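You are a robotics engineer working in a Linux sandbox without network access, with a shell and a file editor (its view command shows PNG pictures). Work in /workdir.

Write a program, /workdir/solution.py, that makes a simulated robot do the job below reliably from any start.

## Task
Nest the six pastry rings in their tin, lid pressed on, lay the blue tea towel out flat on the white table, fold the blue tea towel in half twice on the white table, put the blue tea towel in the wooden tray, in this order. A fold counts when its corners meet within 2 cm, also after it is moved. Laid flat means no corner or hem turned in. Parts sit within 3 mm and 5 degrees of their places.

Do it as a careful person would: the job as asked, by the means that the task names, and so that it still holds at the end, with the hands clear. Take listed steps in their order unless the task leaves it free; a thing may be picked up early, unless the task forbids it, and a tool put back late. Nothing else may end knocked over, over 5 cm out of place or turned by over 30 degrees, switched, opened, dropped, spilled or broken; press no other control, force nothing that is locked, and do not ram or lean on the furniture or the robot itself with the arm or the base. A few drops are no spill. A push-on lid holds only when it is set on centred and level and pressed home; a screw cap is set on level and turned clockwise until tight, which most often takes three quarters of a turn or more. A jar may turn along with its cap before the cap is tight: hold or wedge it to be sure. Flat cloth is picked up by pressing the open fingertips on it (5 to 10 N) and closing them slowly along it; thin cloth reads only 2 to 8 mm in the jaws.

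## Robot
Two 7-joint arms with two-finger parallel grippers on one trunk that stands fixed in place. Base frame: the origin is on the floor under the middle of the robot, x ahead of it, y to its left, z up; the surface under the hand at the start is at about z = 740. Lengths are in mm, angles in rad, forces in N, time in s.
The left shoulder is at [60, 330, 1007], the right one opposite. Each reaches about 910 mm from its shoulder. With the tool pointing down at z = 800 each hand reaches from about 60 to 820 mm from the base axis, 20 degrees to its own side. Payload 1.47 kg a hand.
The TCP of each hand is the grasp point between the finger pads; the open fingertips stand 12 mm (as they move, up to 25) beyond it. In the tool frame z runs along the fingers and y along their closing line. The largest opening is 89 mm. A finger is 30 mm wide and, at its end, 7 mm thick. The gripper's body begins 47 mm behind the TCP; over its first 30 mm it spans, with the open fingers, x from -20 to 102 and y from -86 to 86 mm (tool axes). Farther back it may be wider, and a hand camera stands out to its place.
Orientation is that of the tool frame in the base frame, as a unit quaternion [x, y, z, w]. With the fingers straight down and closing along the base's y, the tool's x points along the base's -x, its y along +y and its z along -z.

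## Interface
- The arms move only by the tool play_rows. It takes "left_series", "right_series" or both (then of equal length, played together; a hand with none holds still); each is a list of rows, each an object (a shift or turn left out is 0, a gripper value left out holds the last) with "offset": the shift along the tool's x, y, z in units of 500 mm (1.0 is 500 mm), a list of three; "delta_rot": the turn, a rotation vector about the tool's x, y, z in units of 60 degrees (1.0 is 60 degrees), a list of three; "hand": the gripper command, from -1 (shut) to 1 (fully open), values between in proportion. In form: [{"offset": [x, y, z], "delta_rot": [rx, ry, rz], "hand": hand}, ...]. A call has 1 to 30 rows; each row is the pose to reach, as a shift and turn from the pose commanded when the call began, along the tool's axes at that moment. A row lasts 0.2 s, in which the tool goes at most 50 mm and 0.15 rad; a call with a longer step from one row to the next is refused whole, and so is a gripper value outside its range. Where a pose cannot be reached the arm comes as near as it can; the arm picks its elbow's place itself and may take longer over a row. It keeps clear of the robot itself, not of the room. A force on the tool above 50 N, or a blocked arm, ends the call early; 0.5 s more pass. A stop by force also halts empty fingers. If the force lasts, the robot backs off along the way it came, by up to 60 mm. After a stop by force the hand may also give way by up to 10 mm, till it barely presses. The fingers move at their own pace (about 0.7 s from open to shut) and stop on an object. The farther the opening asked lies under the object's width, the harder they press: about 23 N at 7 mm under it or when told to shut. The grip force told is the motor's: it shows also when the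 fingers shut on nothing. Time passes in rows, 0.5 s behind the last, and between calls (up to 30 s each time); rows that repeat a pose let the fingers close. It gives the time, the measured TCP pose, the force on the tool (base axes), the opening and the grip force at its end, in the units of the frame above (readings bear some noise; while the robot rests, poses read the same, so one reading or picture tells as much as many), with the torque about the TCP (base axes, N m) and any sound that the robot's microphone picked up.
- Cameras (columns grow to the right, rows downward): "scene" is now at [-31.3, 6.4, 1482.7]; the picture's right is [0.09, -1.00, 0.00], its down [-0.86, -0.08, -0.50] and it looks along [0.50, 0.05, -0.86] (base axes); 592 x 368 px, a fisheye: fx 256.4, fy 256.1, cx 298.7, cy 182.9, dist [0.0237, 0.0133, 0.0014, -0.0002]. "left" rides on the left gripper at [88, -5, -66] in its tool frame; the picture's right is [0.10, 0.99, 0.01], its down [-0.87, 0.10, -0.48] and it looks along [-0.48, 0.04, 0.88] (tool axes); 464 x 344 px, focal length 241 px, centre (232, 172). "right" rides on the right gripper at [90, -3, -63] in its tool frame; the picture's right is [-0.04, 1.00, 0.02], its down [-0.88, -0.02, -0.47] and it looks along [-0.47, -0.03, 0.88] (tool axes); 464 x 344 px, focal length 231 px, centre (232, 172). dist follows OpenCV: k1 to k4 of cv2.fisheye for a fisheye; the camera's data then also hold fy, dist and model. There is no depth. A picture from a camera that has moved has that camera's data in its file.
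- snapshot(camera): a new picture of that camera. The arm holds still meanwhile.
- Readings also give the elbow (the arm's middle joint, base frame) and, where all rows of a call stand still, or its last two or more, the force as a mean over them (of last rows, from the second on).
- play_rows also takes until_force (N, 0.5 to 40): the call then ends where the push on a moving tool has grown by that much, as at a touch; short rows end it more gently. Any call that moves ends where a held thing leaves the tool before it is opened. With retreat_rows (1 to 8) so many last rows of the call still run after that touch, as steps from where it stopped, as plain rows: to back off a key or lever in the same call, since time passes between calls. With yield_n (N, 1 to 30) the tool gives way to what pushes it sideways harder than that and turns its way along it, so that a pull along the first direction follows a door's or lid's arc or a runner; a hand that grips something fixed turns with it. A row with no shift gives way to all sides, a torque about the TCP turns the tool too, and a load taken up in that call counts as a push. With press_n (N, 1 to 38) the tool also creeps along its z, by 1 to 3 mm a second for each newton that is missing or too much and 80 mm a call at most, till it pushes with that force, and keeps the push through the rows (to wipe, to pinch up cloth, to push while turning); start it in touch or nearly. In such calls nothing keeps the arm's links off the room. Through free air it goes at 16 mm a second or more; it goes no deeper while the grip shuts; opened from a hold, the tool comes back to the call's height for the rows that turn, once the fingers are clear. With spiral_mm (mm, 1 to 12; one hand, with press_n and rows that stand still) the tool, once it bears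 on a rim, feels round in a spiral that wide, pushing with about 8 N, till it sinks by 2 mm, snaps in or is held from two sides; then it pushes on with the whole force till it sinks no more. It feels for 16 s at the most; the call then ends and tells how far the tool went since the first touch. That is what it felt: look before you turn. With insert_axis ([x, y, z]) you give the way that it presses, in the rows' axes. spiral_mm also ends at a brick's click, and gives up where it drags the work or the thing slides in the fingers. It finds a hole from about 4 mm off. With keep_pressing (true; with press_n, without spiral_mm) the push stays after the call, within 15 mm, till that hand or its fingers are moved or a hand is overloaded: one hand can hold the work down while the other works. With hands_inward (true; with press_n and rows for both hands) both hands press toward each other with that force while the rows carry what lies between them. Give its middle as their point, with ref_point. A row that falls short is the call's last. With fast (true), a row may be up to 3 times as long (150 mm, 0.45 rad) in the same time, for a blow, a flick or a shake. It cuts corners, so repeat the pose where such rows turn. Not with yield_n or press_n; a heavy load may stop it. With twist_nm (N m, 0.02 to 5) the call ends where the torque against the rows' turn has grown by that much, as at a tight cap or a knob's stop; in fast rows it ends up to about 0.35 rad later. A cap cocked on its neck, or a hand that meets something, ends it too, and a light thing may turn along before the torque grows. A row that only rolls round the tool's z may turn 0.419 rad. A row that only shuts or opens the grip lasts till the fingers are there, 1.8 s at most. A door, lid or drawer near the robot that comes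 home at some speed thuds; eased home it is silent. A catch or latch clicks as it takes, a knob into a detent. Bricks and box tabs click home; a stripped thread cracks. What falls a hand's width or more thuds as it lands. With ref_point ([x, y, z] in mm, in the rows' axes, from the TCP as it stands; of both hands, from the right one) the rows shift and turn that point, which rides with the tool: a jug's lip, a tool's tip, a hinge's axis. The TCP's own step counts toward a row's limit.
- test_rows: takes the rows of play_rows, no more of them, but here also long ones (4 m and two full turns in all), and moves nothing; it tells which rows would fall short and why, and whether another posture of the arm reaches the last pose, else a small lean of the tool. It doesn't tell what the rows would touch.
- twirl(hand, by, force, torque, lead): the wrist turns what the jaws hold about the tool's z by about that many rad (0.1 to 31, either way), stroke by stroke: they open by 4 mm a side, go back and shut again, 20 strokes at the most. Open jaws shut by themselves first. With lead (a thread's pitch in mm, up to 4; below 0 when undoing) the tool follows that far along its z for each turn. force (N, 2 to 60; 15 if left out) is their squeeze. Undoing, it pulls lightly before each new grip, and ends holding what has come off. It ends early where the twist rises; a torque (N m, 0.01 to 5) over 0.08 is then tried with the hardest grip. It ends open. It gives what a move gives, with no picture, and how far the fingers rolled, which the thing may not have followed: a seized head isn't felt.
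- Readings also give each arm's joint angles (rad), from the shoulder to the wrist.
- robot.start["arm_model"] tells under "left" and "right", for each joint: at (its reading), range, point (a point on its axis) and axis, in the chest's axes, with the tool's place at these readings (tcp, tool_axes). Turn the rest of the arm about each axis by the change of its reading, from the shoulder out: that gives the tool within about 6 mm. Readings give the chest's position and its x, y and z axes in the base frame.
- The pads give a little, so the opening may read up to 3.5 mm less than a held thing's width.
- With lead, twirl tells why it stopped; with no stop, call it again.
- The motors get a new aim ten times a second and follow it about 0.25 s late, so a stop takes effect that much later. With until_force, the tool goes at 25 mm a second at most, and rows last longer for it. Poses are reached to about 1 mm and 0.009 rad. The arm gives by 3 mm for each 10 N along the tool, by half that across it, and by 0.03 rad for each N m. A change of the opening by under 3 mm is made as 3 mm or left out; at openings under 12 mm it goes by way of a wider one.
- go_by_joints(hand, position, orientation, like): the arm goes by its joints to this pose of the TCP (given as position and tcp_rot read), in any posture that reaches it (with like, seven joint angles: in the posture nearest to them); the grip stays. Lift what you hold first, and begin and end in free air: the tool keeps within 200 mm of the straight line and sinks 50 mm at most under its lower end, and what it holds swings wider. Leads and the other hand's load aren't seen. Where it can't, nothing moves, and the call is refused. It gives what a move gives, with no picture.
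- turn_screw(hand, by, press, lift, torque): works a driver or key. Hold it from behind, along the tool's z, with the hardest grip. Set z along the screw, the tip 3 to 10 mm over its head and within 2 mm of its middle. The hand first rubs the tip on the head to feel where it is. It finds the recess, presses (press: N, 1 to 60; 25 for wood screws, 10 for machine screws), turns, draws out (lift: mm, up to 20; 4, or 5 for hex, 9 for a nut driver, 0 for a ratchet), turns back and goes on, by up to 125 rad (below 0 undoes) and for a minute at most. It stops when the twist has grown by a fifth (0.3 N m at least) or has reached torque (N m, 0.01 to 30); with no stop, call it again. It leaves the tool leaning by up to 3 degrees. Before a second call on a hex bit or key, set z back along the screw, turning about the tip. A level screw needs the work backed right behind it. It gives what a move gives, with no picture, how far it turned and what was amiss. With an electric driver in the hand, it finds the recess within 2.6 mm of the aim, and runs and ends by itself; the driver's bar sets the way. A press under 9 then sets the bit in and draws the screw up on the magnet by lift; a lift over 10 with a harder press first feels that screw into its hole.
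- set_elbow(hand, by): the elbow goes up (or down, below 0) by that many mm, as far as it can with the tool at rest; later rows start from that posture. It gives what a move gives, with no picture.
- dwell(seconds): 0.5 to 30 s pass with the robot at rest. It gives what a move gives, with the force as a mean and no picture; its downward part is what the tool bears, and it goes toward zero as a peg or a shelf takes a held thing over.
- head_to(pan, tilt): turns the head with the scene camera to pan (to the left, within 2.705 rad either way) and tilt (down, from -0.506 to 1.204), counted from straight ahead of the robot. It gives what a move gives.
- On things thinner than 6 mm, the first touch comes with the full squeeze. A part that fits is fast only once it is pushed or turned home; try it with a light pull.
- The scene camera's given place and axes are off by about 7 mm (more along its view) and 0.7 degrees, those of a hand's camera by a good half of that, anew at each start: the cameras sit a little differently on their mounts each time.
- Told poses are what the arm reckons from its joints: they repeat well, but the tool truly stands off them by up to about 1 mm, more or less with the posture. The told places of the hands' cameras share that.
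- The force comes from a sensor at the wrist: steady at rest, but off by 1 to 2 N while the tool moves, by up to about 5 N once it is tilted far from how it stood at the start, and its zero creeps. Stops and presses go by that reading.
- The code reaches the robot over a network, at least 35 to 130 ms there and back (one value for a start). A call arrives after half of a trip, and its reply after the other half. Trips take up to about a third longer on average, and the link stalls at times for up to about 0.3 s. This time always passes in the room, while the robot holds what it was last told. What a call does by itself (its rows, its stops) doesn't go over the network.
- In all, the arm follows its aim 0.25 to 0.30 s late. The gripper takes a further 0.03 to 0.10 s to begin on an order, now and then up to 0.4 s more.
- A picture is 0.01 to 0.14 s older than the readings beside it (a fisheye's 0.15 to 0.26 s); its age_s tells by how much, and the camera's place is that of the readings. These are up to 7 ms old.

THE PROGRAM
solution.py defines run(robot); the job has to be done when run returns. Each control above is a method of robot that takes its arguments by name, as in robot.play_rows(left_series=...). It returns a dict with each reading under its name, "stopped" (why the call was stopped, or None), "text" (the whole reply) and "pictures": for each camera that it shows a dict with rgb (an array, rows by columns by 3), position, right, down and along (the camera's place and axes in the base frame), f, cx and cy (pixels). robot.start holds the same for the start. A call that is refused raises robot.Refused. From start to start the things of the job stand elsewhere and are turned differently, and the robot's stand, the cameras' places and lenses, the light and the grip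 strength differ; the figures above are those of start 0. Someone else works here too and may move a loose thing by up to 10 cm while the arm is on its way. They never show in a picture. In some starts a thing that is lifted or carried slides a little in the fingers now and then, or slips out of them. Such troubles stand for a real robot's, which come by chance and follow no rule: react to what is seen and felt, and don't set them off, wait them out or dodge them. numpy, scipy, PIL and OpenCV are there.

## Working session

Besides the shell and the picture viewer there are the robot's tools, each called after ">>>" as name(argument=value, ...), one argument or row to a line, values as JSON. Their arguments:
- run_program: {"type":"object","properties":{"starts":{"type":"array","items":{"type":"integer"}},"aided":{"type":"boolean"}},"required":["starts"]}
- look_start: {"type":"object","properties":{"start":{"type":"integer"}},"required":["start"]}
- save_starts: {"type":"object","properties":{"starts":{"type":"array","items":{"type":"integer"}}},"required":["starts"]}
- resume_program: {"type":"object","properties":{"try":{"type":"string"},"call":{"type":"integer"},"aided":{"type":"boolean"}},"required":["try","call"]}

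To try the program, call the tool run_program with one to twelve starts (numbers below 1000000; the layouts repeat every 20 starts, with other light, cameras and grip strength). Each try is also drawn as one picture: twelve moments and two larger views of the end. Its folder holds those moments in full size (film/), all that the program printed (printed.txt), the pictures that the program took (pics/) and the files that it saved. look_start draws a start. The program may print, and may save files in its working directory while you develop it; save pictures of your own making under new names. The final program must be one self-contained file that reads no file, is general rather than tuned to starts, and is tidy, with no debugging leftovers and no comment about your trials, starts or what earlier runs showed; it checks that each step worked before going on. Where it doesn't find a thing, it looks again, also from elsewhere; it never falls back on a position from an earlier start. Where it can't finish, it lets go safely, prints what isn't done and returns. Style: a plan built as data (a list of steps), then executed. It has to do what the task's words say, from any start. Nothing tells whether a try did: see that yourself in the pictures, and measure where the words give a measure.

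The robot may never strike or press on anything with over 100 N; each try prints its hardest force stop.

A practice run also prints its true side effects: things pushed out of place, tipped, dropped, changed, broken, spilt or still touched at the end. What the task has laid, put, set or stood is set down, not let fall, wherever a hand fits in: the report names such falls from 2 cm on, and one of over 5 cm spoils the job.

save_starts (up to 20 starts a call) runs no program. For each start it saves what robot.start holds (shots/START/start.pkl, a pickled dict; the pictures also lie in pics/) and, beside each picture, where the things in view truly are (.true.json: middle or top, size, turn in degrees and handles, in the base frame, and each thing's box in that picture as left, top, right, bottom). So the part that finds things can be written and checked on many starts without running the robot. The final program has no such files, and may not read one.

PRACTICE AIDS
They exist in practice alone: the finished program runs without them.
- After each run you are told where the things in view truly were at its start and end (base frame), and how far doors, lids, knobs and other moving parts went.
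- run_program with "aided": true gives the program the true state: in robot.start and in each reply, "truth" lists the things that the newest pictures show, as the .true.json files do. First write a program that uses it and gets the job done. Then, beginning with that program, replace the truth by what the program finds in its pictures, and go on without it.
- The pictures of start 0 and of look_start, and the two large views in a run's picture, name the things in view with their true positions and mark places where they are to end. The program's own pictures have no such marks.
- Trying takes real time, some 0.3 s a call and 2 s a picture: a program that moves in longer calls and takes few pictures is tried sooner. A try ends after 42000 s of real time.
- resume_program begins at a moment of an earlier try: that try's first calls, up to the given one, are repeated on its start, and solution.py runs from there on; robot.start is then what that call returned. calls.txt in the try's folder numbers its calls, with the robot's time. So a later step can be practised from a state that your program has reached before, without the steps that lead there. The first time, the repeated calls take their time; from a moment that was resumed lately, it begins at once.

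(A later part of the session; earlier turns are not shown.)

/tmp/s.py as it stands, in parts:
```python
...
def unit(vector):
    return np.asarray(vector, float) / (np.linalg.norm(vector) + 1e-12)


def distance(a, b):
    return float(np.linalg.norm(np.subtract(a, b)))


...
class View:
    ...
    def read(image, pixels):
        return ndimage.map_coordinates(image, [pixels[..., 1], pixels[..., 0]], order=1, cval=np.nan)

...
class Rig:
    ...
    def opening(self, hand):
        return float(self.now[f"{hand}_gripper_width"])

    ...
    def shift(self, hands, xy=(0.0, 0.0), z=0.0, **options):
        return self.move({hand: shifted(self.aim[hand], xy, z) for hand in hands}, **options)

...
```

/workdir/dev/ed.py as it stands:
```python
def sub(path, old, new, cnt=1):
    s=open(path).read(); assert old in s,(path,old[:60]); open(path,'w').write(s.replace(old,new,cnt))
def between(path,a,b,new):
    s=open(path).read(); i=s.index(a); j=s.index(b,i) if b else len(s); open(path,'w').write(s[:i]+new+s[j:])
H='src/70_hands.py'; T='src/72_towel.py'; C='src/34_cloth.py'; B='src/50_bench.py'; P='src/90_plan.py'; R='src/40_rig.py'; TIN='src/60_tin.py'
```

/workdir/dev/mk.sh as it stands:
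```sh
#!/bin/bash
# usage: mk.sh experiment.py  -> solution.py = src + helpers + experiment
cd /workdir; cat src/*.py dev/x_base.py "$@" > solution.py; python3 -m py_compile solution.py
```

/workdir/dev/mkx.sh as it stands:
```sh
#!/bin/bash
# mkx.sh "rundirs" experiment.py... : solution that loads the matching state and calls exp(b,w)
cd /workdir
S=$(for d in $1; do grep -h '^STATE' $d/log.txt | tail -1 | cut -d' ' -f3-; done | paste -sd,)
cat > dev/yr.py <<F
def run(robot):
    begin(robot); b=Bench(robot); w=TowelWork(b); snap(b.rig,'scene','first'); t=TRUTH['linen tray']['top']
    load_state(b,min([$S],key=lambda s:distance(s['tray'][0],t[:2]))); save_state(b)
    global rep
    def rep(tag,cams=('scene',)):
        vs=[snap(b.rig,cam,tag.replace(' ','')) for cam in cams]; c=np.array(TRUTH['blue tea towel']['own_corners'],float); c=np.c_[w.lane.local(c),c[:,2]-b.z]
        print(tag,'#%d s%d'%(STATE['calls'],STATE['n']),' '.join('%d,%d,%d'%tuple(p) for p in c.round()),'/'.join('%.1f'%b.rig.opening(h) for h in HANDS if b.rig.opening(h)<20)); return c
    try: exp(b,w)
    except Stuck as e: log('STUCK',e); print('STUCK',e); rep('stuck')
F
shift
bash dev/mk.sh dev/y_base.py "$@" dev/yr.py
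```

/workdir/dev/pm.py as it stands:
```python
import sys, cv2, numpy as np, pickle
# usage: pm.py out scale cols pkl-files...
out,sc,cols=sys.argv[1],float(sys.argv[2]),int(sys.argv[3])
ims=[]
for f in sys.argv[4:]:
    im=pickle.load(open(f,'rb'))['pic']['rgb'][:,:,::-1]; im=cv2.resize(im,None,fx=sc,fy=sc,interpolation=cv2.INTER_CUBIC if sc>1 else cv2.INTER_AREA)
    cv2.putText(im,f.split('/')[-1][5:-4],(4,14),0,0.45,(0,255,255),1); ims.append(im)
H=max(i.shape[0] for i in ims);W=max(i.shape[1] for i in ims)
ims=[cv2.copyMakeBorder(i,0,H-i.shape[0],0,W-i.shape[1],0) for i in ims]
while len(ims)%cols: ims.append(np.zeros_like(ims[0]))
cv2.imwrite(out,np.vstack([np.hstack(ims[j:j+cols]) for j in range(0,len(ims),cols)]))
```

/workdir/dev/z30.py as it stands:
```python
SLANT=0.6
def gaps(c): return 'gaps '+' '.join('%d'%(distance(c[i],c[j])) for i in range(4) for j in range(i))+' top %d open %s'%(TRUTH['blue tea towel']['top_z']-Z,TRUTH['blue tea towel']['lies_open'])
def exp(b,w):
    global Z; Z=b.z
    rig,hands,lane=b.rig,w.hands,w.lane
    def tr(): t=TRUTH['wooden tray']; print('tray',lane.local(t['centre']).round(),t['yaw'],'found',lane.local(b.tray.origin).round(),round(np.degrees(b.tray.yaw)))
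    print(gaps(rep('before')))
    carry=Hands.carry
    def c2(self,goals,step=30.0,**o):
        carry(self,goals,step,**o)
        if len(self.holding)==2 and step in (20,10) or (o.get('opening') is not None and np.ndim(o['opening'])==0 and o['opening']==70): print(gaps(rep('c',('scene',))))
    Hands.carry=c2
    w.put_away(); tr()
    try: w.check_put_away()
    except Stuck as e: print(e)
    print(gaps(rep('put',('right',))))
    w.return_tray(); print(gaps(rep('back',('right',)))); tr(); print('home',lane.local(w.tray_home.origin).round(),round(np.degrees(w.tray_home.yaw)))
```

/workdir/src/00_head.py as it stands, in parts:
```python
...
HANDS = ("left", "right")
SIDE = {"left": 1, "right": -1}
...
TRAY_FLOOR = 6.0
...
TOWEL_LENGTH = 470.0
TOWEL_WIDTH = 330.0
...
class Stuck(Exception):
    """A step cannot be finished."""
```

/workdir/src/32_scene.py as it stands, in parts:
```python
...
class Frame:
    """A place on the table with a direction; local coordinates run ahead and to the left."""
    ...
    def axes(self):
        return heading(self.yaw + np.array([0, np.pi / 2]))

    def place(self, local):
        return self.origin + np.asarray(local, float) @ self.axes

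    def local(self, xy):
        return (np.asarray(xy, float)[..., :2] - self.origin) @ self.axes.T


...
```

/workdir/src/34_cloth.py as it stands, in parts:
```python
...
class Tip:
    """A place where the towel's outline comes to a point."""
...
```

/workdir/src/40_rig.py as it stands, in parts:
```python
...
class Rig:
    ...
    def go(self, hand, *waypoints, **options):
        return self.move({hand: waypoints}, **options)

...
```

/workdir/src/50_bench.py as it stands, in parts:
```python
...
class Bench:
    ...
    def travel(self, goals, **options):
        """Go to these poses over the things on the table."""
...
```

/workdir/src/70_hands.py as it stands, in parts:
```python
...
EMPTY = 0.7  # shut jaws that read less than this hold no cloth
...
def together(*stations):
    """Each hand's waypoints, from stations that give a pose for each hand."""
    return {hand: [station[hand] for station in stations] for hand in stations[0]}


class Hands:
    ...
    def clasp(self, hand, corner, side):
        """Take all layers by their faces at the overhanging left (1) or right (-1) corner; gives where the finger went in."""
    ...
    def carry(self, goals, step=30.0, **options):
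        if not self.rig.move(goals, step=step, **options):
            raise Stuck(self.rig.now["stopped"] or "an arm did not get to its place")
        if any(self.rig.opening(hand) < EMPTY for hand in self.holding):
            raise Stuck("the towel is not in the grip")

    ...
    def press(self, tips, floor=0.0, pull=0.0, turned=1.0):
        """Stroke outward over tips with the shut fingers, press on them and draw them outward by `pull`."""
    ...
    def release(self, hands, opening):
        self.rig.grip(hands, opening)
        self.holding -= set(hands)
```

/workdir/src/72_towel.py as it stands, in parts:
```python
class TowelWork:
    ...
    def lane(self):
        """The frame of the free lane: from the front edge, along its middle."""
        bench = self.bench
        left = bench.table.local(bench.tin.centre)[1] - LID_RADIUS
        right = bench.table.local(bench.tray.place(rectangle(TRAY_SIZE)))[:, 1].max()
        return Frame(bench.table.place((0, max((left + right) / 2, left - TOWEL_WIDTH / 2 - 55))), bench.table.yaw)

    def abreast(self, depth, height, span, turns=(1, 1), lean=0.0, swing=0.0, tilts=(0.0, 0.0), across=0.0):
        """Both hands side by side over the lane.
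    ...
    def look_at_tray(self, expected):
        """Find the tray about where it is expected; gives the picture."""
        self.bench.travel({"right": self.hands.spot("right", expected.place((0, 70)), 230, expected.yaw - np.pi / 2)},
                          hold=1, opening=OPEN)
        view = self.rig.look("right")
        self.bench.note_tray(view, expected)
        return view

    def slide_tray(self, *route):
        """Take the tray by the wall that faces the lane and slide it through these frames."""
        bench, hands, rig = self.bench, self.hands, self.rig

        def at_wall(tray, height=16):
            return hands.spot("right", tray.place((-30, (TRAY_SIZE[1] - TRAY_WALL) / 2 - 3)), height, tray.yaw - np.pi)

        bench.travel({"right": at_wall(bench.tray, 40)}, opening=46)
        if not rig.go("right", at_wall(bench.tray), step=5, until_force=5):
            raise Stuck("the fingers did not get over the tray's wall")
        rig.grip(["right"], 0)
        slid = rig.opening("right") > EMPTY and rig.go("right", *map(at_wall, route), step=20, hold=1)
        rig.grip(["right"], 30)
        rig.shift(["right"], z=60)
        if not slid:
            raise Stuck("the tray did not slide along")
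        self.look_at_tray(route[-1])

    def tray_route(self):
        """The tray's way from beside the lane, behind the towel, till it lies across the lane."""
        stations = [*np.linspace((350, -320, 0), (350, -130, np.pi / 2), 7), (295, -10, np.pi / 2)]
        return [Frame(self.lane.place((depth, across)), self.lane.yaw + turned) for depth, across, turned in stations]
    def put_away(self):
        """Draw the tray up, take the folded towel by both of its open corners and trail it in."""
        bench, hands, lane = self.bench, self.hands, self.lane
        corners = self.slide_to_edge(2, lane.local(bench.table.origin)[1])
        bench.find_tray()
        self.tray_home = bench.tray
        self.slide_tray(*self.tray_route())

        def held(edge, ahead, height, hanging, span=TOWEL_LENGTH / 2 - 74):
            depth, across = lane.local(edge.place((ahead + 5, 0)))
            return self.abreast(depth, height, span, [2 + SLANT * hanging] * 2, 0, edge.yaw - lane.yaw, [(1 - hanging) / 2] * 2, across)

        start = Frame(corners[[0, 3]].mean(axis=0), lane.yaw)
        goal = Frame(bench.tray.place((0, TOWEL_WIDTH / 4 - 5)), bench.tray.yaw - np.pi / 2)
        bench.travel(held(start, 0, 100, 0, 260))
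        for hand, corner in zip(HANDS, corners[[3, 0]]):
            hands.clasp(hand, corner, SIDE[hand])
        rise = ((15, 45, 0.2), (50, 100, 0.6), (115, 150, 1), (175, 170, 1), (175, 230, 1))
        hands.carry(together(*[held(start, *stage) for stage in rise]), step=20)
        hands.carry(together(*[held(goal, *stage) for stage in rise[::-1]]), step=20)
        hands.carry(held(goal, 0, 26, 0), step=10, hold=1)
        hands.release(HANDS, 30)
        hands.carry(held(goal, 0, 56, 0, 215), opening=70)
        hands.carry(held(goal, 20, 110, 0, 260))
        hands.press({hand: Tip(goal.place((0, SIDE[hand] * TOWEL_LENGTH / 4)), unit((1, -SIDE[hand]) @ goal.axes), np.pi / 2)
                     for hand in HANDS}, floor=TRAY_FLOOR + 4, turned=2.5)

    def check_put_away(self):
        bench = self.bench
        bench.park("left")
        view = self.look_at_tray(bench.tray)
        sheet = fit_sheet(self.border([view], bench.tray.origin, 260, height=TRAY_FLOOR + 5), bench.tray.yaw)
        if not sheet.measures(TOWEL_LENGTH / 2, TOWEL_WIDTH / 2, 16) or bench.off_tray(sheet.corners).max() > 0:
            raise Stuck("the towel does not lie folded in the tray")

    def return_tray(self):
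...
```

```bash
cd /workdir && tail -n +27 runs/097_start66/log.txt | grep -v snap | cut -c1-200; python3 dev/pm.py view/a.png 0.8 3 runs/097_start66/snap_*_{c,put,back,stuck}.pkl 2>/dev/null || python3 dev/pm.py view/a.png 0.8 3 $(ls runs/097_start66/snap_* | tail -9)
```

```text
< find_tray (.) -> None (731.24, Frame([320.0, 0.0] 3.2), Frame([561.5, -452.4] 6.8), ())
  #21 play 16  t=871 real 3.3    ('r', [518.7, -348.3, 795.1], [-0.2, -0.5, 0.4], 45.9)
  #22 play 5 {'until_force': 5} t=872 real 1.2    ('r', [518.0, -348.3, 771.0], [-0.3, -0.3, 0.3], 45.9)
  #23 play 1  t=874 real 1.3    ('r', [517.5, -348.8, 770.9], [-0.3, -0.6, 0.3], 8.2)
  #24 play 30  t=880 real 7.6    ('r', [540.8, -197.0, 770.4], [0.4, -1.5, 0.2], 8.2)
  #25 play 4  t=883 real 2.5    ('r', [514.8, -147.3, 770.2], [-1.3, -0.1, -0.1], 8.2)
  #26 play 1  t=884 real 0.9    ('r', [515.2, -147.5, 770.4], [-0.4, -0.3, 0.0], 29.6)
  #27 play 2  t=885 real 0.7    ('r', [514.9, -147.9, 830.2], [-0.5, -0.7, -0.4], 29.6)
  #28 play 17  t=889 real 2.8    ('r', [552.1, -116.2, 984.6], [-0.1, -0.4, 0.0], 88.7)
< slide_tray (., Frame([694.3, -417.6] 3.2), Frame([692.5, -385.9] 18.2), Frame([690.7, -354.3] 33.2), Frame([688.9, -322.7] 48.2), Frame([687.1, -291.1] 63.2), Frame([685.3, -259.5] 78.2), Frame([683
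  #30 play 29  t=896 real 4.4    ('l', [293.1, 140.3, 852.3], [-0.2, 0.1, -1.3], 88.4) ('r', [308.9, -143.5, 852.4], [-0.2, -0.2, 0.3], 88.7)
  #31 play 6  t=897 real 1.2    ('l', [295.7, 94.4, 771.2], [0.0, 0.2, -1.4], 88.4)
  #32 play 7 {'until_force': 5} t=900 real 1.3    ('l', [295.6, 94.8, 737.3], [-0.1, -0.2, -1.3], 88.4)
  #33 play 11  t=902 real 6.0    ('l', [299.1, 44.7, 770.6], [-0.1, 0.0, -1.4], 88.7)
  #34 play 8  t=904 real 7.5    ('l', [297.1, 88.4, 761.1], [-0.5, -1.3, 2.2], 6.5)
< clasp (., left, [290.3, 111.5], 1) -> [294.6, 111.7] (6.50, 88.70)
  #35 play 6  t=906 real 6.3    ('r', [306.2, -96.9, 770.8], [-0.1, -0.1, 0.1], 88.7)
  #36 play 7 {'until_force': 5} t=908 real 5.7    ('r', [305.8, -96.9, 736.8], [-0.1, -0.1, 0.4], 88.7)
  #37 play 11  t=911 real 9.5    ('r', [302.8, -47.5, 769.6], [-0.3, -0.2, 0.0], 88.7)
  #38 play 8  t=914 real 10.4    ('r', [305.6, -90.9, 759.4], [0.3, 3.1, 1.4], 4.4)
< clasp (., right, [302.2, -115.0], -1) -> [307.5, -114.7] (6.50, 4.40)
  #39 play 19  t=918 real 23.6    ('l', [470.9, 85.5, 985.6], [0.9, -5.6, -1.3], 5.1) ('r', [480.0, -70.3, 983.8], [-0.8, 5.3, -0.3], 4.1)
  #41 play 30  t=925 real 31.8    ('l', [554.2, -25.5, 797.8], [-0.1, -3.2, -1.4], 4.8) ('r', [562.5, -206.4, 798.0], [0.2, 2.7, 0.7], 4.1)
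  #43 play 4  t=927 real 10.9    ('l', [538.8, -24.9, 778.4], [-0.4, -4.3, -1.4], 2.4) ('r', [547.3, -207.9, 778.0], [0.2, 4.0, 0.5], 4.1)
  #45 play 1  t=929 real 9.5    ('l', [538.6, -25.8, 778.3], [-0.1, 0.0, -1.6], 29.6) ('r', [547.1, -206.7, 777.9], [-0.2, -0.2, 0.4], 29.9)
  #46 play 2  t=931 real 3.8    ('l', [539.3, 4.1, 808.2], [-0.3, -0.1, -1.7], 69.7) ('r', [549.7, -240.6, 808.4], [-0.2, 0.2, 0.2], 70.0)
  #48 play 3  t=933 real 0.8    ('l', [557.1, 24.3, 862.3], [0.0, -0.2, -1.7], 69.7) ('r', [570.3, -258.2, 862.0], [-0.4, 0.2, 0.0], 70.0)
  #49 play 10  t=935 real 2.8    ('l', [568.9, -33.0, 788.1], [0.5, -0.3, -1.3], 0.0) ('r', [576.8, -199.9, 788.9], [-0.5, -0.4, -0.1], 0.0)
  #50 play 7  t=937 real 8.6    ('l', [544.8, -10.9, 774.1], [0.9, -0.3, -0.9], 0.0) ('r', [554.6, -222.7, 774.8], [-0.1, -0.4, 0.3], 0.0)
  #51 play 12 {'press_n': 6} t=940 real 15.3    ('l', [546.2, -12.3, 764.6], [0.0, 1.0, 5.7], 0.0) ('r', [555.9, -224.0, 765.6], [-1.0, -1.2, 6.0], 0.0)
  #52 play 3  t=942 real 4.9    ('l', [544.5, -10.5, 823.7], [0.2, 0.0, -1.0], 0.0) ('r', [553.3, -223.1, 825.6], [-0.4, 0.0, 0.4], 0.0)
< press (., {left:Tip([533.7, -0.9] to-42 a1.57), right:Tip([544.2, -235.6] to48 a1.57)}) -> None (0.00, 0.00)
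< put_away (.) -> None TOWEL [[519, -220, 767], [534, -226, 738], [527, -221, 740], [524, -218, 738]] open 0.23
  #53 play 23  t=947 real 3.9    ('l', [251.7, 480.4, 1083.3], [0.7, -0.3, -1.1], 88.4)
  #54 play 30  t=954 real 4.3    ('r', [548.3, -131.2, 969.0], [-0.4, -0.5, 0.0], 88.4)
  #55 play 6  t=956 real 1.1    ('r', [547.3, -118.1, 986.5], [-0.2, -0.2, -0.1], 88.4)
< fit_sheet (array(374, 2), 1.63) -> Sheet([[686, -244], [691, -7], [519, -18], [524, -236]] sides[237, 172, 217, 162] flaw29.8) TOWEL [[519, -220, 767], [534, -226, 738], [527, -221, 740], [524, -218
  #58 play 16  t=960 real 2.6    ('r', [509.1, -147.1, 795.9], [-0.1, -0.4, 0.4], 45.6)
  #59 play 5 {'until_force': 5} t=962 real 1.1    ('r', [508.8, -147.3, 772.1], [-0.4, -0.4, 0.3], 45.9)
  #60 play 1  t=963 real 2.6    ('r', [509.2, -147.3, 772.5], [1.2, -0.2, 0.6], 8.2)
  #61 play 30  t=970 real 28.6    ('r', [570.8, -334.7, 771.2], [0.3, -0.1, 0.1], 8.2)
  #62 play 4  t=971 real 5.2    ('r', [518.8, -348.7, 771.2], [1.1, 0.0, 0.2], 8.2)
  #63 play 1  t=972 real 1.4    ('r', [518.6, -348.7, 771.0], [0.0, -0.3, 0.1], 29.6)
  #64 play 2  t=973 real 0.7    ('r', [519.1, -349.2, 832.0], [-0.3, -0.4, 0.3], 29.6)
  #65 play 17  t=978 real 2.6    ('r', [554.3, -382.8, 985.9], [0.1, -0.2, 0.1], 88.7)
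< slide_tray (., Frame([683.5, -227.9] 93.2), Frame([685.3, -259.5] 78.2), Frame([687.1, -291.1] 63.2), Frame([688.9, -322.7] 48.2), Frame([690.7, -354.3] 33.2), Frame([692.5, -385.9] 18.2), Frame([69
```

View /workdir/view/a.png

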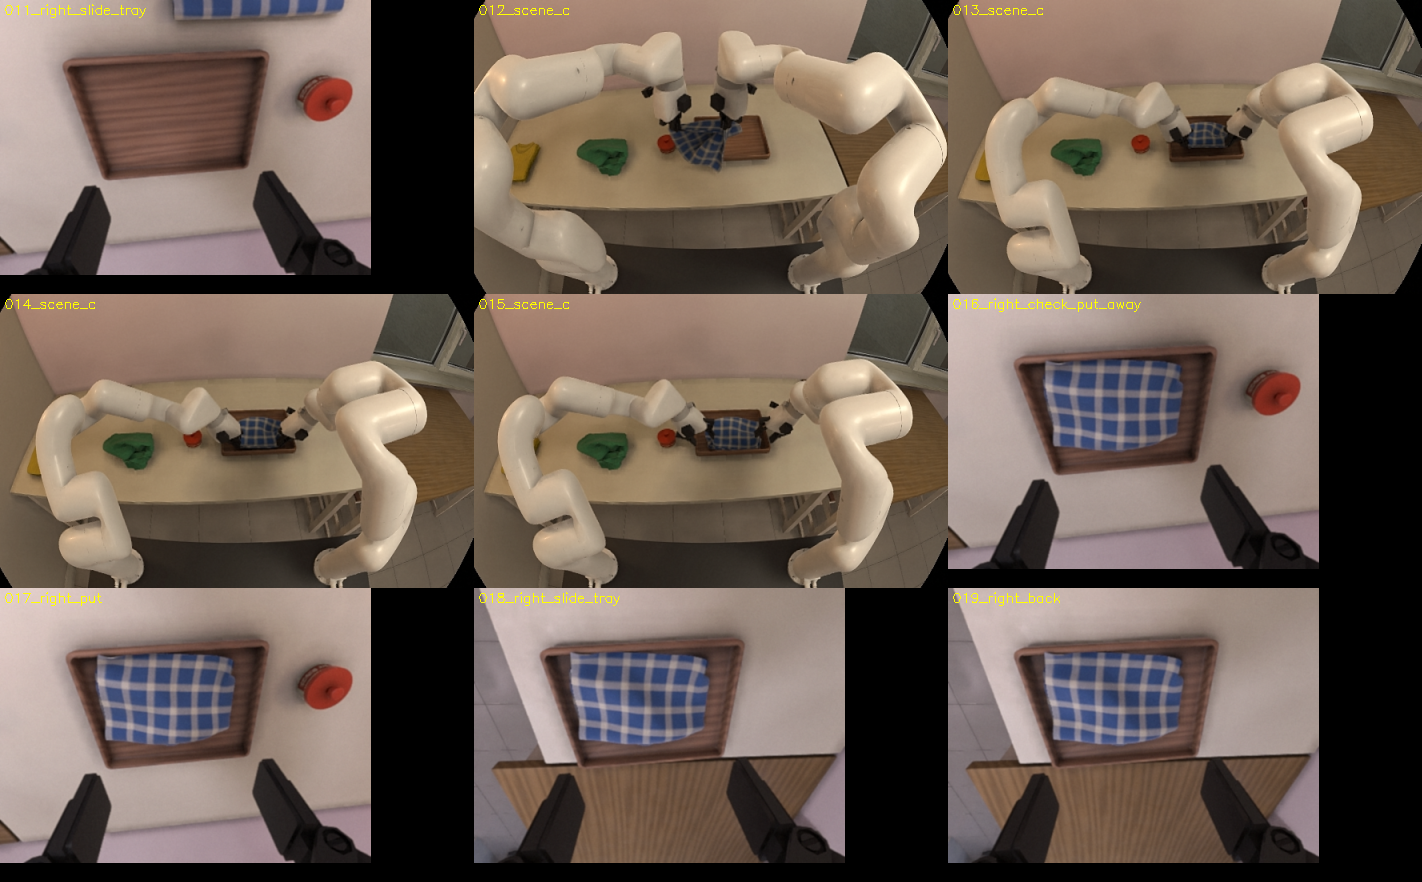

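```bash
cd /workdir && python3 - <<'E'
exec(open('dev/ed.py').read())
sub(T,'''        slid = rig.opening("right") > EMPTY and rig.go("right", *map(at_wall, route), step=20, hold=1)
''','''        if rig.opening("right") > EMPTY:
            rig.go("right", *map(at_wall, route), step=20, hold=1)
''')
sub(T,'''        if not slid:
            raise Stuck("the tray did not slide along")
        self.look_at_tray(route[-1])
''','''        self.look_at_tray(route[-1])
        if distance(bench.tray.origin, route[-1].origin) > 25:
            raise Stuck("the tray did not slide along")
        bench.tray = route[-1]
''')
between(T,"        def held(edge,","    def check_put_away(",'''        start = Frame(corners[[0, 3]].mean(axis=0), lane.yaw)
        goal = Frame(bench.tray.place((0, TOWEL_WIDTH / 4 - 9)), bench.tray.yaw - np.pi / 2)
        span = distance(corners[0], corners[3]) - 82

        def held(edge, ahead, height, hanging, wider=0):
            depth, across = lane.local(edge.place((ahead + 5, 0)))
            return self.abreast(depth, height, span + wider, [2 + SLANT * hanging] * 2, tilts=[(1 - hanging) / 2] * 2, across=across)

        bench.travel(held(start, 0, 100, 0, 110))
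        for hand, corner in zip(HANDS, corners[[3, 0]]):
            hands.clasp(hand, corner, SIDE[hand])
            self.rig.shift([hand], -9 * SIDE[hand] * lane.axes[1])
        rise = ((15, 45, 0.2), (50, 100, 0.6), (115, 150, 1), (175, 170, 1), (175, 230, 1))
        hands.carry(together(*[held(start, *stage) for stage in rise]), step=20)
        hands.carry(together(*[held(goal, *stage) for stage in rise[::-1]]), step=20)
        hands.carry(held(goal, 0, 26, 0), step=10, hold=1)
        hands.release(HANDS, 30)
        hands.carry(held(goal, 0, 56, 0, 55), opening=70)
        hands.carry(held(goal, 20, 110, 0, 110))
        hands.press({hand: Tip(goal.place((0, SIDE[hand] * (span / 2 + 37))), unit((1, -SIDE[hand]) @ goal.axes), np.pi / 2)
                     for hand in HANDS}, floor=TRAY_FLOOR + 4, turned=2.5)

''')
E
bash dev/mkx.sh runs/083_start66 dev/z30.py
```

```text
(no output)
```

>>> resume_program(
  try="083_start66",
  call=456,
  aided=true,
)

```text
start 66: the program ran to its end; ended at 981 s after 70 calls; force stops 0; side effects: none; picture: runs/098_start66/film.png
truly, at the start (base frame, mm): smallest pastry ring middle [514.0, 11.0, 746.0], turned -112.0 degrees; very small pastry ring middle [350.0, -40.0, 746.0], turned 173.0 degrees; small pastry ring middle [498.0, 70.0, 746.0], turned 92.0 degrees; medium pastry ring middle [409.0, -85.0, 746.0], turned -74.0 degrees; large pastry ring middle [422.0, 224.0, 746.0], turned 102.0 degrees; largest pastry ring middle [460.0, -293.0, 746.0], turned -87.0 degrees; tin lid middle [395.0, -221.0, 745.0], turned 124.0 degrees; blue tea towel middle [559.0, -82.0, 749.0], its own corners [[662.0, 38.0, 738.0], [672.0, -48.0, 742.0], [463.0, -189.0, 732.0], [492.0, -92.0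, 757.0]], 23% lying open; white table top [652.0, 254.0, 731.0], turned -87.0 degrees; linen tray top [564.0, -463.0, 737.0], turned -83.0 degrees; ring tin middle [575.0, 147.0, 750.0], turned -67.0 degrees; green t-shirt middle [533.0, 428.0, 759.0], its own corners (two of the hem, then the upper outer ends) [[587.0, 373.0, 733.0], [497.0, 405.0, 732.0], [593.0, 491.0, 732.0], [579.0, 447.0, 767.0]], the middle of its top edge [568.0, 455.0, 760.0], 22% lying open; wooden tray middle [564.0, -463.0, 746.0], turned -83.0 degrees
truly, at the end (base frame, mm): tin lid middle [578.0, 147.0, 775.0], turned 124.0 degrees; blue tea towel middle [568.0, -434.0, 743.0], its own corners [[459.0, -365.0, 746.0], [450.0, -387.0, 742.0], [462.0, -377.0, 741.0], [457.0, -370.0, 738.0]], 23% lying open; white table top [652.0, 254.0, 731.0], turned -87.0 degrees; linen tray top [571.0, -455.0, 737.0], turned -82.0 degrees; wooden tray middle [571.0, -455.0, 746.0], turned -82.0 degrees; green t-shirt middle [533.0, 428.0, 759.0], its own corners (two of the hem, then the upper outer ends) [[587.0, 373.0, 733.0], [497.0, 405.0, 732.0], [593.0, 491.0, 732.0], [579.0, 447.0, 767.0]], the middle of its top edge [568.0, 455.0, 760.0], 22% lying open
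before #2 s2 75,-115,7 96,-119,3 85,-112,4 78,-116,3 0.0
gaps 21 10 12 5 18 8 top 28 open 0.26
c #42 s12 144,64,259 153,47,257 149,55,255 146,60,261 4.1/4.4
gaps 18 11 8 4 14 8 top 260 open 0.09
c #45 s13 227,-90,73 246,-96,69 237,-93,67 231,-93,74 3.7/4.4
gaps 21 12 9 5 15 9 top 76 open 0.19
c #47 s14 211,-96,52 231,-97,49 223,-96,47 216,-97,52 3.7/4.4
gaps 20 13 8 5 15 8 top 57 open 0.2
c #50 s15 196,-101,25 219,-117,24 207,-105,17 201,-110,14 
gaps 27 13 18 14 21 7 top 62 open 0.22
tray [297. -11.] 3.0 found [295. -10.] 93
put #60 s17 192,-109,15 213,-120,11 205,-108,10 196,-111,7 
gaps 23 13 15 9 19 9 top 27 open 0.23
back #70 s19 118,-254,15 108,-276,11 120,-266,10 116,-259,7 
gaps 24 13 15 9 18 9 top 26 open 0.23
tray [ 225. -350.] -82.0 found [ 215. -347.] 7
home [ 215. -347.] 7
```

```bash
cd /workdir && tail -n +38 runs/098_start66/log.txt | grep -v snap | head -24 | cut -c1-170; python3 dev/pm.py view/a.png 1.2 2 $(ls runs/098_start66/snap_{007,008,012,017}*)
```

```text
  #30 play 29  t=897 real 4.9    ('l', [291.3, 139.8, 851.1], [-0.2, -0.2, -1.4], 88.4) ('r', [308.0, -142.2, 852.5], [0.3, -0.3, 0.0], 88.7)
  #31 play 6  t=899 real 1.3    ('l', [295.5, 94.5, 770.7], [-0.3, 0.1, -1.4], 88.4)
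  #32 play 7 {'until_force': 5} t=901 real 1.4    ('l', [296.0, 94.7, 737.5], [-0.2, -0.1, -1.4], 88.4)
  #33 play 11  t=904 real 6.1    ('l', [297.7, 44.5, 770.4], [0.0, 0.1, -1.4], 88.4)
  #34 play 8  t=906 real 8.4    ('l', [296.0, 89.4, 760.4], [-0.4, -0.7, 0.5], 5.4)
< clasp (., left, [290.6, 112.3], 1) -> [294.6, 112.6] (5.40, 88.70)
  #35 play 1  t=907 real 3.9    ('l', [296.2, 80.7, 759.8], [-0.4, 0.5, -0.5], 5.1)
  #36 play 6  t=908 real 9.4    ('r', [305.7, -98.8, 770.8], [-0.1, -0.1, 0.5], 88.7)
  #37 play 7 {'until_force': 5} t=910 real 9.9    ('r', [305.4, -99.0, 736.8], [-0.4, -0.3, 0.1], 88.7)
  #38 play 11  t=913 real 15.1    ('r', [302.2, -49.1, 770.4], [0.0, -0.3, 0.3], 88.7)
  #39 play 8  t=916 real 13.2    ('r', [305.3, -92.8, 760.3], [-0.3, 2.6, 1.5], 4.8)
< clasp (., right, [301.9, -116.8], -1) -> [307.6, -116.5] (5.40, 4.80)
  #40 play 1  t=917 real 5.4    ('r', [304.7, -85.3, 759.6], [-0.3, -0.7, 2.3], 4.8)
  ! clearance 23 slack 159
  #41 play 19  t=921 real 28.1    ('l', [471.1, 76.1, 986.1], [1.2, -9.5, -1.0], 4.1) ('r', [476.7, -60.5, 985.4], [-0.5, 9.1, -0.5], 4.4)
  ! clearance 16 slack 1
  #43 play 30  t=928 real 37.2    ('l', [571.4, -32.0, 813.3], [0.7, -6.5, -1.4], 3.7) ('r', [582.9, -195.6, 812.5], [-0.7, 5.7, 0.1], 4.4)
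  #44 play 1  t=929 real 5.1    ('l', [562.6, -31.1, 798.6], [0.4, -6.7, -1.4], 3.7) ('r', [574.4, -196.9, 798.4], [-0.2, 6.1, 0.2], 4.4)
  #46 play 4  t=930 real 7.9    ('l', [547.2, -30.0, 779.5], [0.0, -7.4, -1.4], 3.7) ('r', [559.8, -199.4, 778.6], [0.0, 7.2, 0.5], 4.4)
  #48 play 1  t=933 real 11.1    ('l', [546.6, -31.7, 780.3], [-0.4, -0.1, -1.7], 29.6) ('r', [558.6, -198.6, 777.3], [0.1, 0.0, 0.6], 30.3)
  #49 play 2  t=934 real 4.4    ('l', [549.3, 4.5, 805.8], [-0.4, -0.3, -1.3], 69.7) ('r', [562.8, -232.0, 808.9], [0.0, 0.2, 0.0], 70.4)
  #51 play 3  t=935 real 2.5    ('l', [565.4, 25.8, 862.5], [-0.3, 0.1, -1.6], 69.7) ('r', [580.8, -253.5, 863.2], [-0.3, -0.1, 0.2], 70.4)
  ! clearance 22 slack 74
  #52 play 10  t=938 real 3.8    ('l', [577.6, -37.4, 788.6], [0.9, -0.6, -0.4], 0.0) ('r', [586.7, -190.2, 789.9], [-0.3, -0.5, 0.5], 0.0)
```

View /workdir/view/a.png

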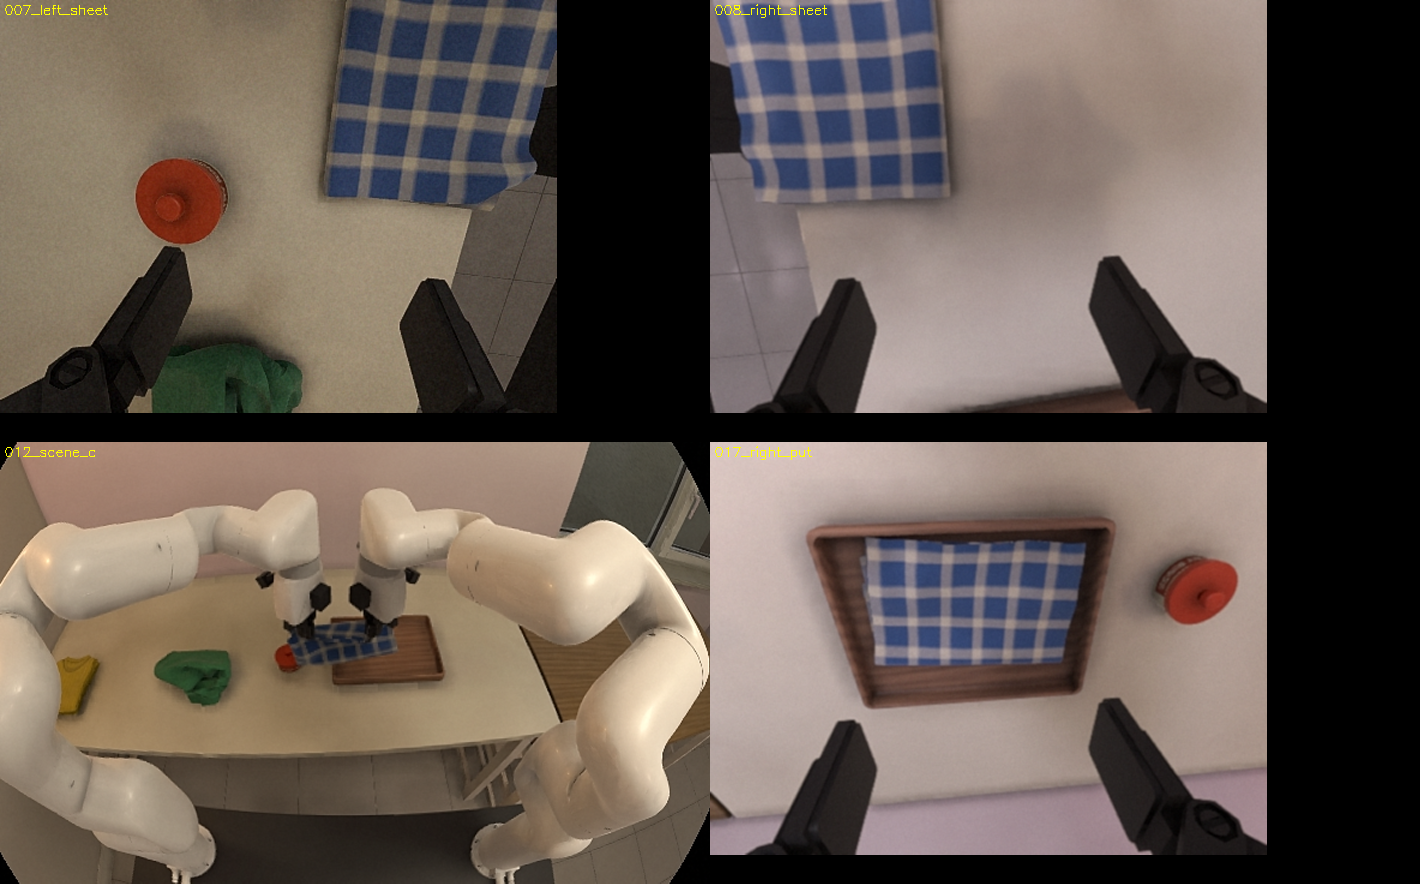

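```bash
cd /workdir && python3 - <<'E'
exec(open('dev/ed.py').read())
between(T,"        start = Frame(corners[[0, 3]]","    def check_put_away(",'''        start = lane.local(corners[[0, 3]].mean(axis=0))
        goal = lane.local(bench.tray.place((0, TOWEL_WIDTH / 4 - 9)))

        def held(edge, ahead, height, span):
            return self.abreast(edge[0] + 5 + ahead, height, span, (2, 2), tilts=(0.5, 0.5), across=edge[1])

        bench.travel(held(start, 0, 100, 260))
        for hand, corner in zip(HANDS, corners[[3, 0]]):
            hands.clasp(hand, corner, SIDE[hand])
            self.rig.shift([hand], -14 * SIDE[hand] * lane.axes[1])
        span, rise = hands.span(), ((20, 45), (72, 100), (150, 150), (175, 170), (175, 220))
        hands.carry(together(*[held(start, *stage, span) for stage in rise]), step=20)
        hands.carry(together(*[held(goal, *stage, span) for stage in rise[::-1]]), step=20)
        hands.carry(held(goal, 0, 22, span + 4), step=10, hold=1)
        hands.release(HANDS, 30)
        hands.carry(held(goal, 0, 56, 200), opening=70)
        hands.carry(held(goal, 20, 110, 260))
        hands.press({hand: Tip(lane.place(goal + (0, SIDE[hand] * TOWEL_LENGTH / 4)), unit((1, -SIDE[hand]) @ lane.axes), np.pi / 2)
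                     for hand in HANDS}, floor=TRAY_FLOOR + 4, turned=2.5)

''')
E
bash dev/mkx.sh runs/083_start66 dev/z30.py
```

```text
(no output)
```

>>> resume_program(
  try="083_start66",
  call=456,
  aided=true,
)

```text
start 66: the program ran to its end; ended at 978 s after 70 calls; force stops 0; side effects: none; picture: runs/099_start66/film.png
truly, at the start (base frame, mm): smallest pastry ring middle [514.0, 11.0, 746.0], turned -112.0 degrees; very small pastry ring middle [350.0, -40.0, 746.0], turned 173.0 degrees; small pastry ring middle [498.0, 70.0, 746.0], turned 92.0 degrees; medium pastry ring middle [409.0, -85.0, 746.0], turned -74.0 degrees; large pastry ring middle [422.0, 224.0, 746.0], turned 102.0 degrees; largest pastry ring middle [460.0, -293.0, 746.0], turned -87.0 degrees; tin lid middle [395.0, -221.0, 745.0], turned 124.0 degrees; blue tea towel middle [559.0, -82.0, 749.0], its own corners [[662.0, 38.0, 738.0], [672.0, -48.0, 742.0], [463.0, -189.0, 732.0], [492.0, -92.0, 757.0]], 23% lying open; white table top [652.0, 254.0, 731.0], turned -87.0 degrees; linen tray top [564.0, -463.0, 737.0], turned -83.0 degrees; ring tin middle [575.0, 147.0, 750.0], turned -67.0 degrees; green t-shirt middle [533.0, 428.0, 759.0], its own corners (two of the hem, then the upper outer ends) [[587.0, 373.0, 733.0], [497.0, 405.0, 732.0], [593.0, 491.0, 732.0], [579.0, 447.0, 767.0]], the middle of its top edge [568.0, 455.0, 760.0], 22% lying open; wooden tray middle [564.0, -463.0, 746.0], turned -83.0 degrees
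truly, at the end (base frame, mm): tin lid middle [578.0, 147.0, 775.0], turned 124.0 degrees; blue tea towel middle [569.0, -457.0, 742.0], its own corners [[450.0, -382.0, 746.0], [451.0, -394.0, 740.0], [456.0, -388.0, 740.0], [451.0, -383.0, 739.0]], 25% lying open; white table top [652.0, 254.0, 731.0], turned -87.0 degrees; linen tray top [570.0, -454.0, 737.0], turned -83.0 degrees; wooden tray middle [570.0, -454.0, 746.0], turned -83.0 degrees; green t-shirt middle [533.0, 428.0, 759.0], its own corners (two of the hem, then the upper outer ends) [[587.0, 373.0, 733.0], [497.0, 405.0, 732.0], [593.0, 491.0, 732.0], [579.0, 447.0, 767.0]], the middle of its top edge [568.0, 455.0, 760.0], 22% lying open
before #2 s2 75,-115,7 96,-119,3 85,-112,4 78,-116,3 0.0
gaps 21 10 12 5 18 8 top 28 open 0.26
c #42 s12 145,34,255 165,36,248 153,37,245 146,34,253 4.1/4.1
gaps 20 12 12 2 18 10 top 254 open 0.12
c #44 s13 236,-93,79 256,-92,72 244,-90,69 238,-94,78 4.1/4.1
gaps 20 12 12 2 18 11 top 78 open 0.22
c #46 s14 217,-95,56 235,-94,49 224,-92,47 218,-96,55 4.1/4.1
gaps 19 11 11 1 18 10 top 55 open 0.23
c #49 s15 210,-120,16 223,-121,9 216,-116,10 212,-120,9 
gaps 14 9 8 7 11 6 top 37 open 0.25
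tray [297. -12.] 3.0 found [295. -10.] 93
put #60 s17 210,-120,15 223,-121,9 217,-116,9 211,-119,8 
gaps 14 10 7 7 12 7 top 30 open 0.25
back #70 s19 108,-271,15 108,-283,9 114,-277,9 109,-272,8 
gaps 13 10 7 7 11 7 top 30 open 0.25
tray [ 224. -349.] -83.0 found [ 215. -347.] 7
home [ 215. -347.] 7
```

```bash
cd /workdir && tail -n +42 runs/099_start66/log.txt | grep -v snap | head -22 | cut -c1-170; python3 dev/pm.py view/a.png 1.2 2 $(ls runs/099_start66/snap_{012,017}*)
```

```text
  #34 play 8  t=904 real 8.1    ('l', [296.6, 88.2, 761.4], [-0.2, -1.2, 2.0], 6.5)
< clasp (., left, [289.1, 111.2], 1) -> [294.6, 111.5] (6.50, 88.70)
  #35 play 1  t=905 real 5.8    ('l', [296.4, 74.6, 760.4], [0.0, 0.7, 0.2], 4.1)
  #36 play 6  t=907 real 8.0    ('r', [305.9, -98.9, 771.5], [0.2, 0.0, 0.1], 88.7)
  #37 play 7 {'until_force': 5} t=909 real 8.7    ('r', [305.1, -99.4, 737.6], [0.0, -0.1, 0.3], 88.7)
  #38 play 11  t=912 real 12.9    ('r', [302.2, -48.9, 771.1], [0.0, -0.2, 0.3], 88.7)
  #39 play 8  t=914 real 14.2    ('r', [305.1, -93.4, 760.8], [-0.3, 0.4, 3.8], 4.8)
< clasp (., right, [301.3, -117.8], -1) -> [307.6, -117.4] (4.10, 4.80)
  #40 play 1  t=915 real 5.6    ('r', [305.2, -81.1, 761.5], [-0.5, -1.5, 4.2], 4.8)
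  #41 play 17  t=919 real 21.2    ('l', [470.5, 83.9, 973.7], [-0.1, -0.3, -1.9], 4.1) ('r', [478.4, -69.7, 973.8], [0.0, 0.1, -0.3], 4.1)
  #43 play 28  t=926 real 30.4    ('l', [568.9, -36.5, 797.7], [-0.3, -0.1, -1.6], 4.1) ('r', [576.5, -191.0, 798.2], [-0.3, -0.2, 0.5], 4.1)
  #45 play 5  t=928 real 9.0    ('l', [548.2, -35.2, 774.2], [0.0, -0.1, -1.5], 4.1) ('r', [556.9, -194.1, 775.4], [0.3, -0.4, 1.7], 4.1)
  #47 play 1  t=929 real 3.9    ('l', [548.3, -35.2, 774.3], [-0.3, -0.1, -1.3], 29.9) ('r', [556.7, -194.2, 775.1], [0.0, -0.1, 0.2], 29.9)
  #48 play 2  t=930 real 3.0    ('l', [546.4, -4.5, 808.7], [-0.4, -0.4, -1.7], 70.0) ('r', [557.8, -224.9, 808.9], [0.1, -0.1, 0.4], 70.0)
  #50 play 3  t=931 real 0.7    ('l', [565.3, 27.4, 863.4], [-0.1, -0.3, -2.0], 70.0) ('r', [582.4, -256.3, 862.9], [0.1, 0.0, 0.3], 70.0)
  #51 play 10  t=934 real 2.4    ('l', [577.6, -31.1, 789.5], [0.7, -0.2, -0.5], 0.0) ('r', [588.2, -197.4, 789.8], [-0.1, -0.1, 0.3], 0.0)
  #52 play 7  t=936 real 6.0    ('l', [553.0, -9.2, 774.6], [0.5, -0.2, -0.8], 0.0) ('r', [566.9, -221.0, 776.0], [0.2, -0.2, -0.1], 0.0)
  #53 play 12 {'press_n': 6} t=939 real 10.6    ('l', [554.6, -10.3, 765.3], [0.1, 0.7, 6.1], 0.0) ('r', [567.5, -220.9, 765.7], [-1.6, -0.6, 5.6], 0.0)
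  #54 play 3  t=940 real 3.9    ('l', [551.9, -7.3, 824.3], [0.3, -0.5, -0.9], 0.0) ('r', [564.5, -221.4, 825.0], [-0.3, -0.5, -0.2], 0.0)
< press (., {left:Tip([541.7, 2.0] to-42 a1.57), right:Tip([555.1, -232.7] to48 a1.57)}) -> None (0.00, 0.00)
< put_away (.) -> None TOWEL [[543, -226, 746], [556, -226, 740], [550, -221, 740], [544, -225, 739]] open 0.25
  #55 play 23  t=945 real 3.3    ('l', [252.4, 480.4, 1082.4], [0.7, -0.2, -1.0], 88.4)
```

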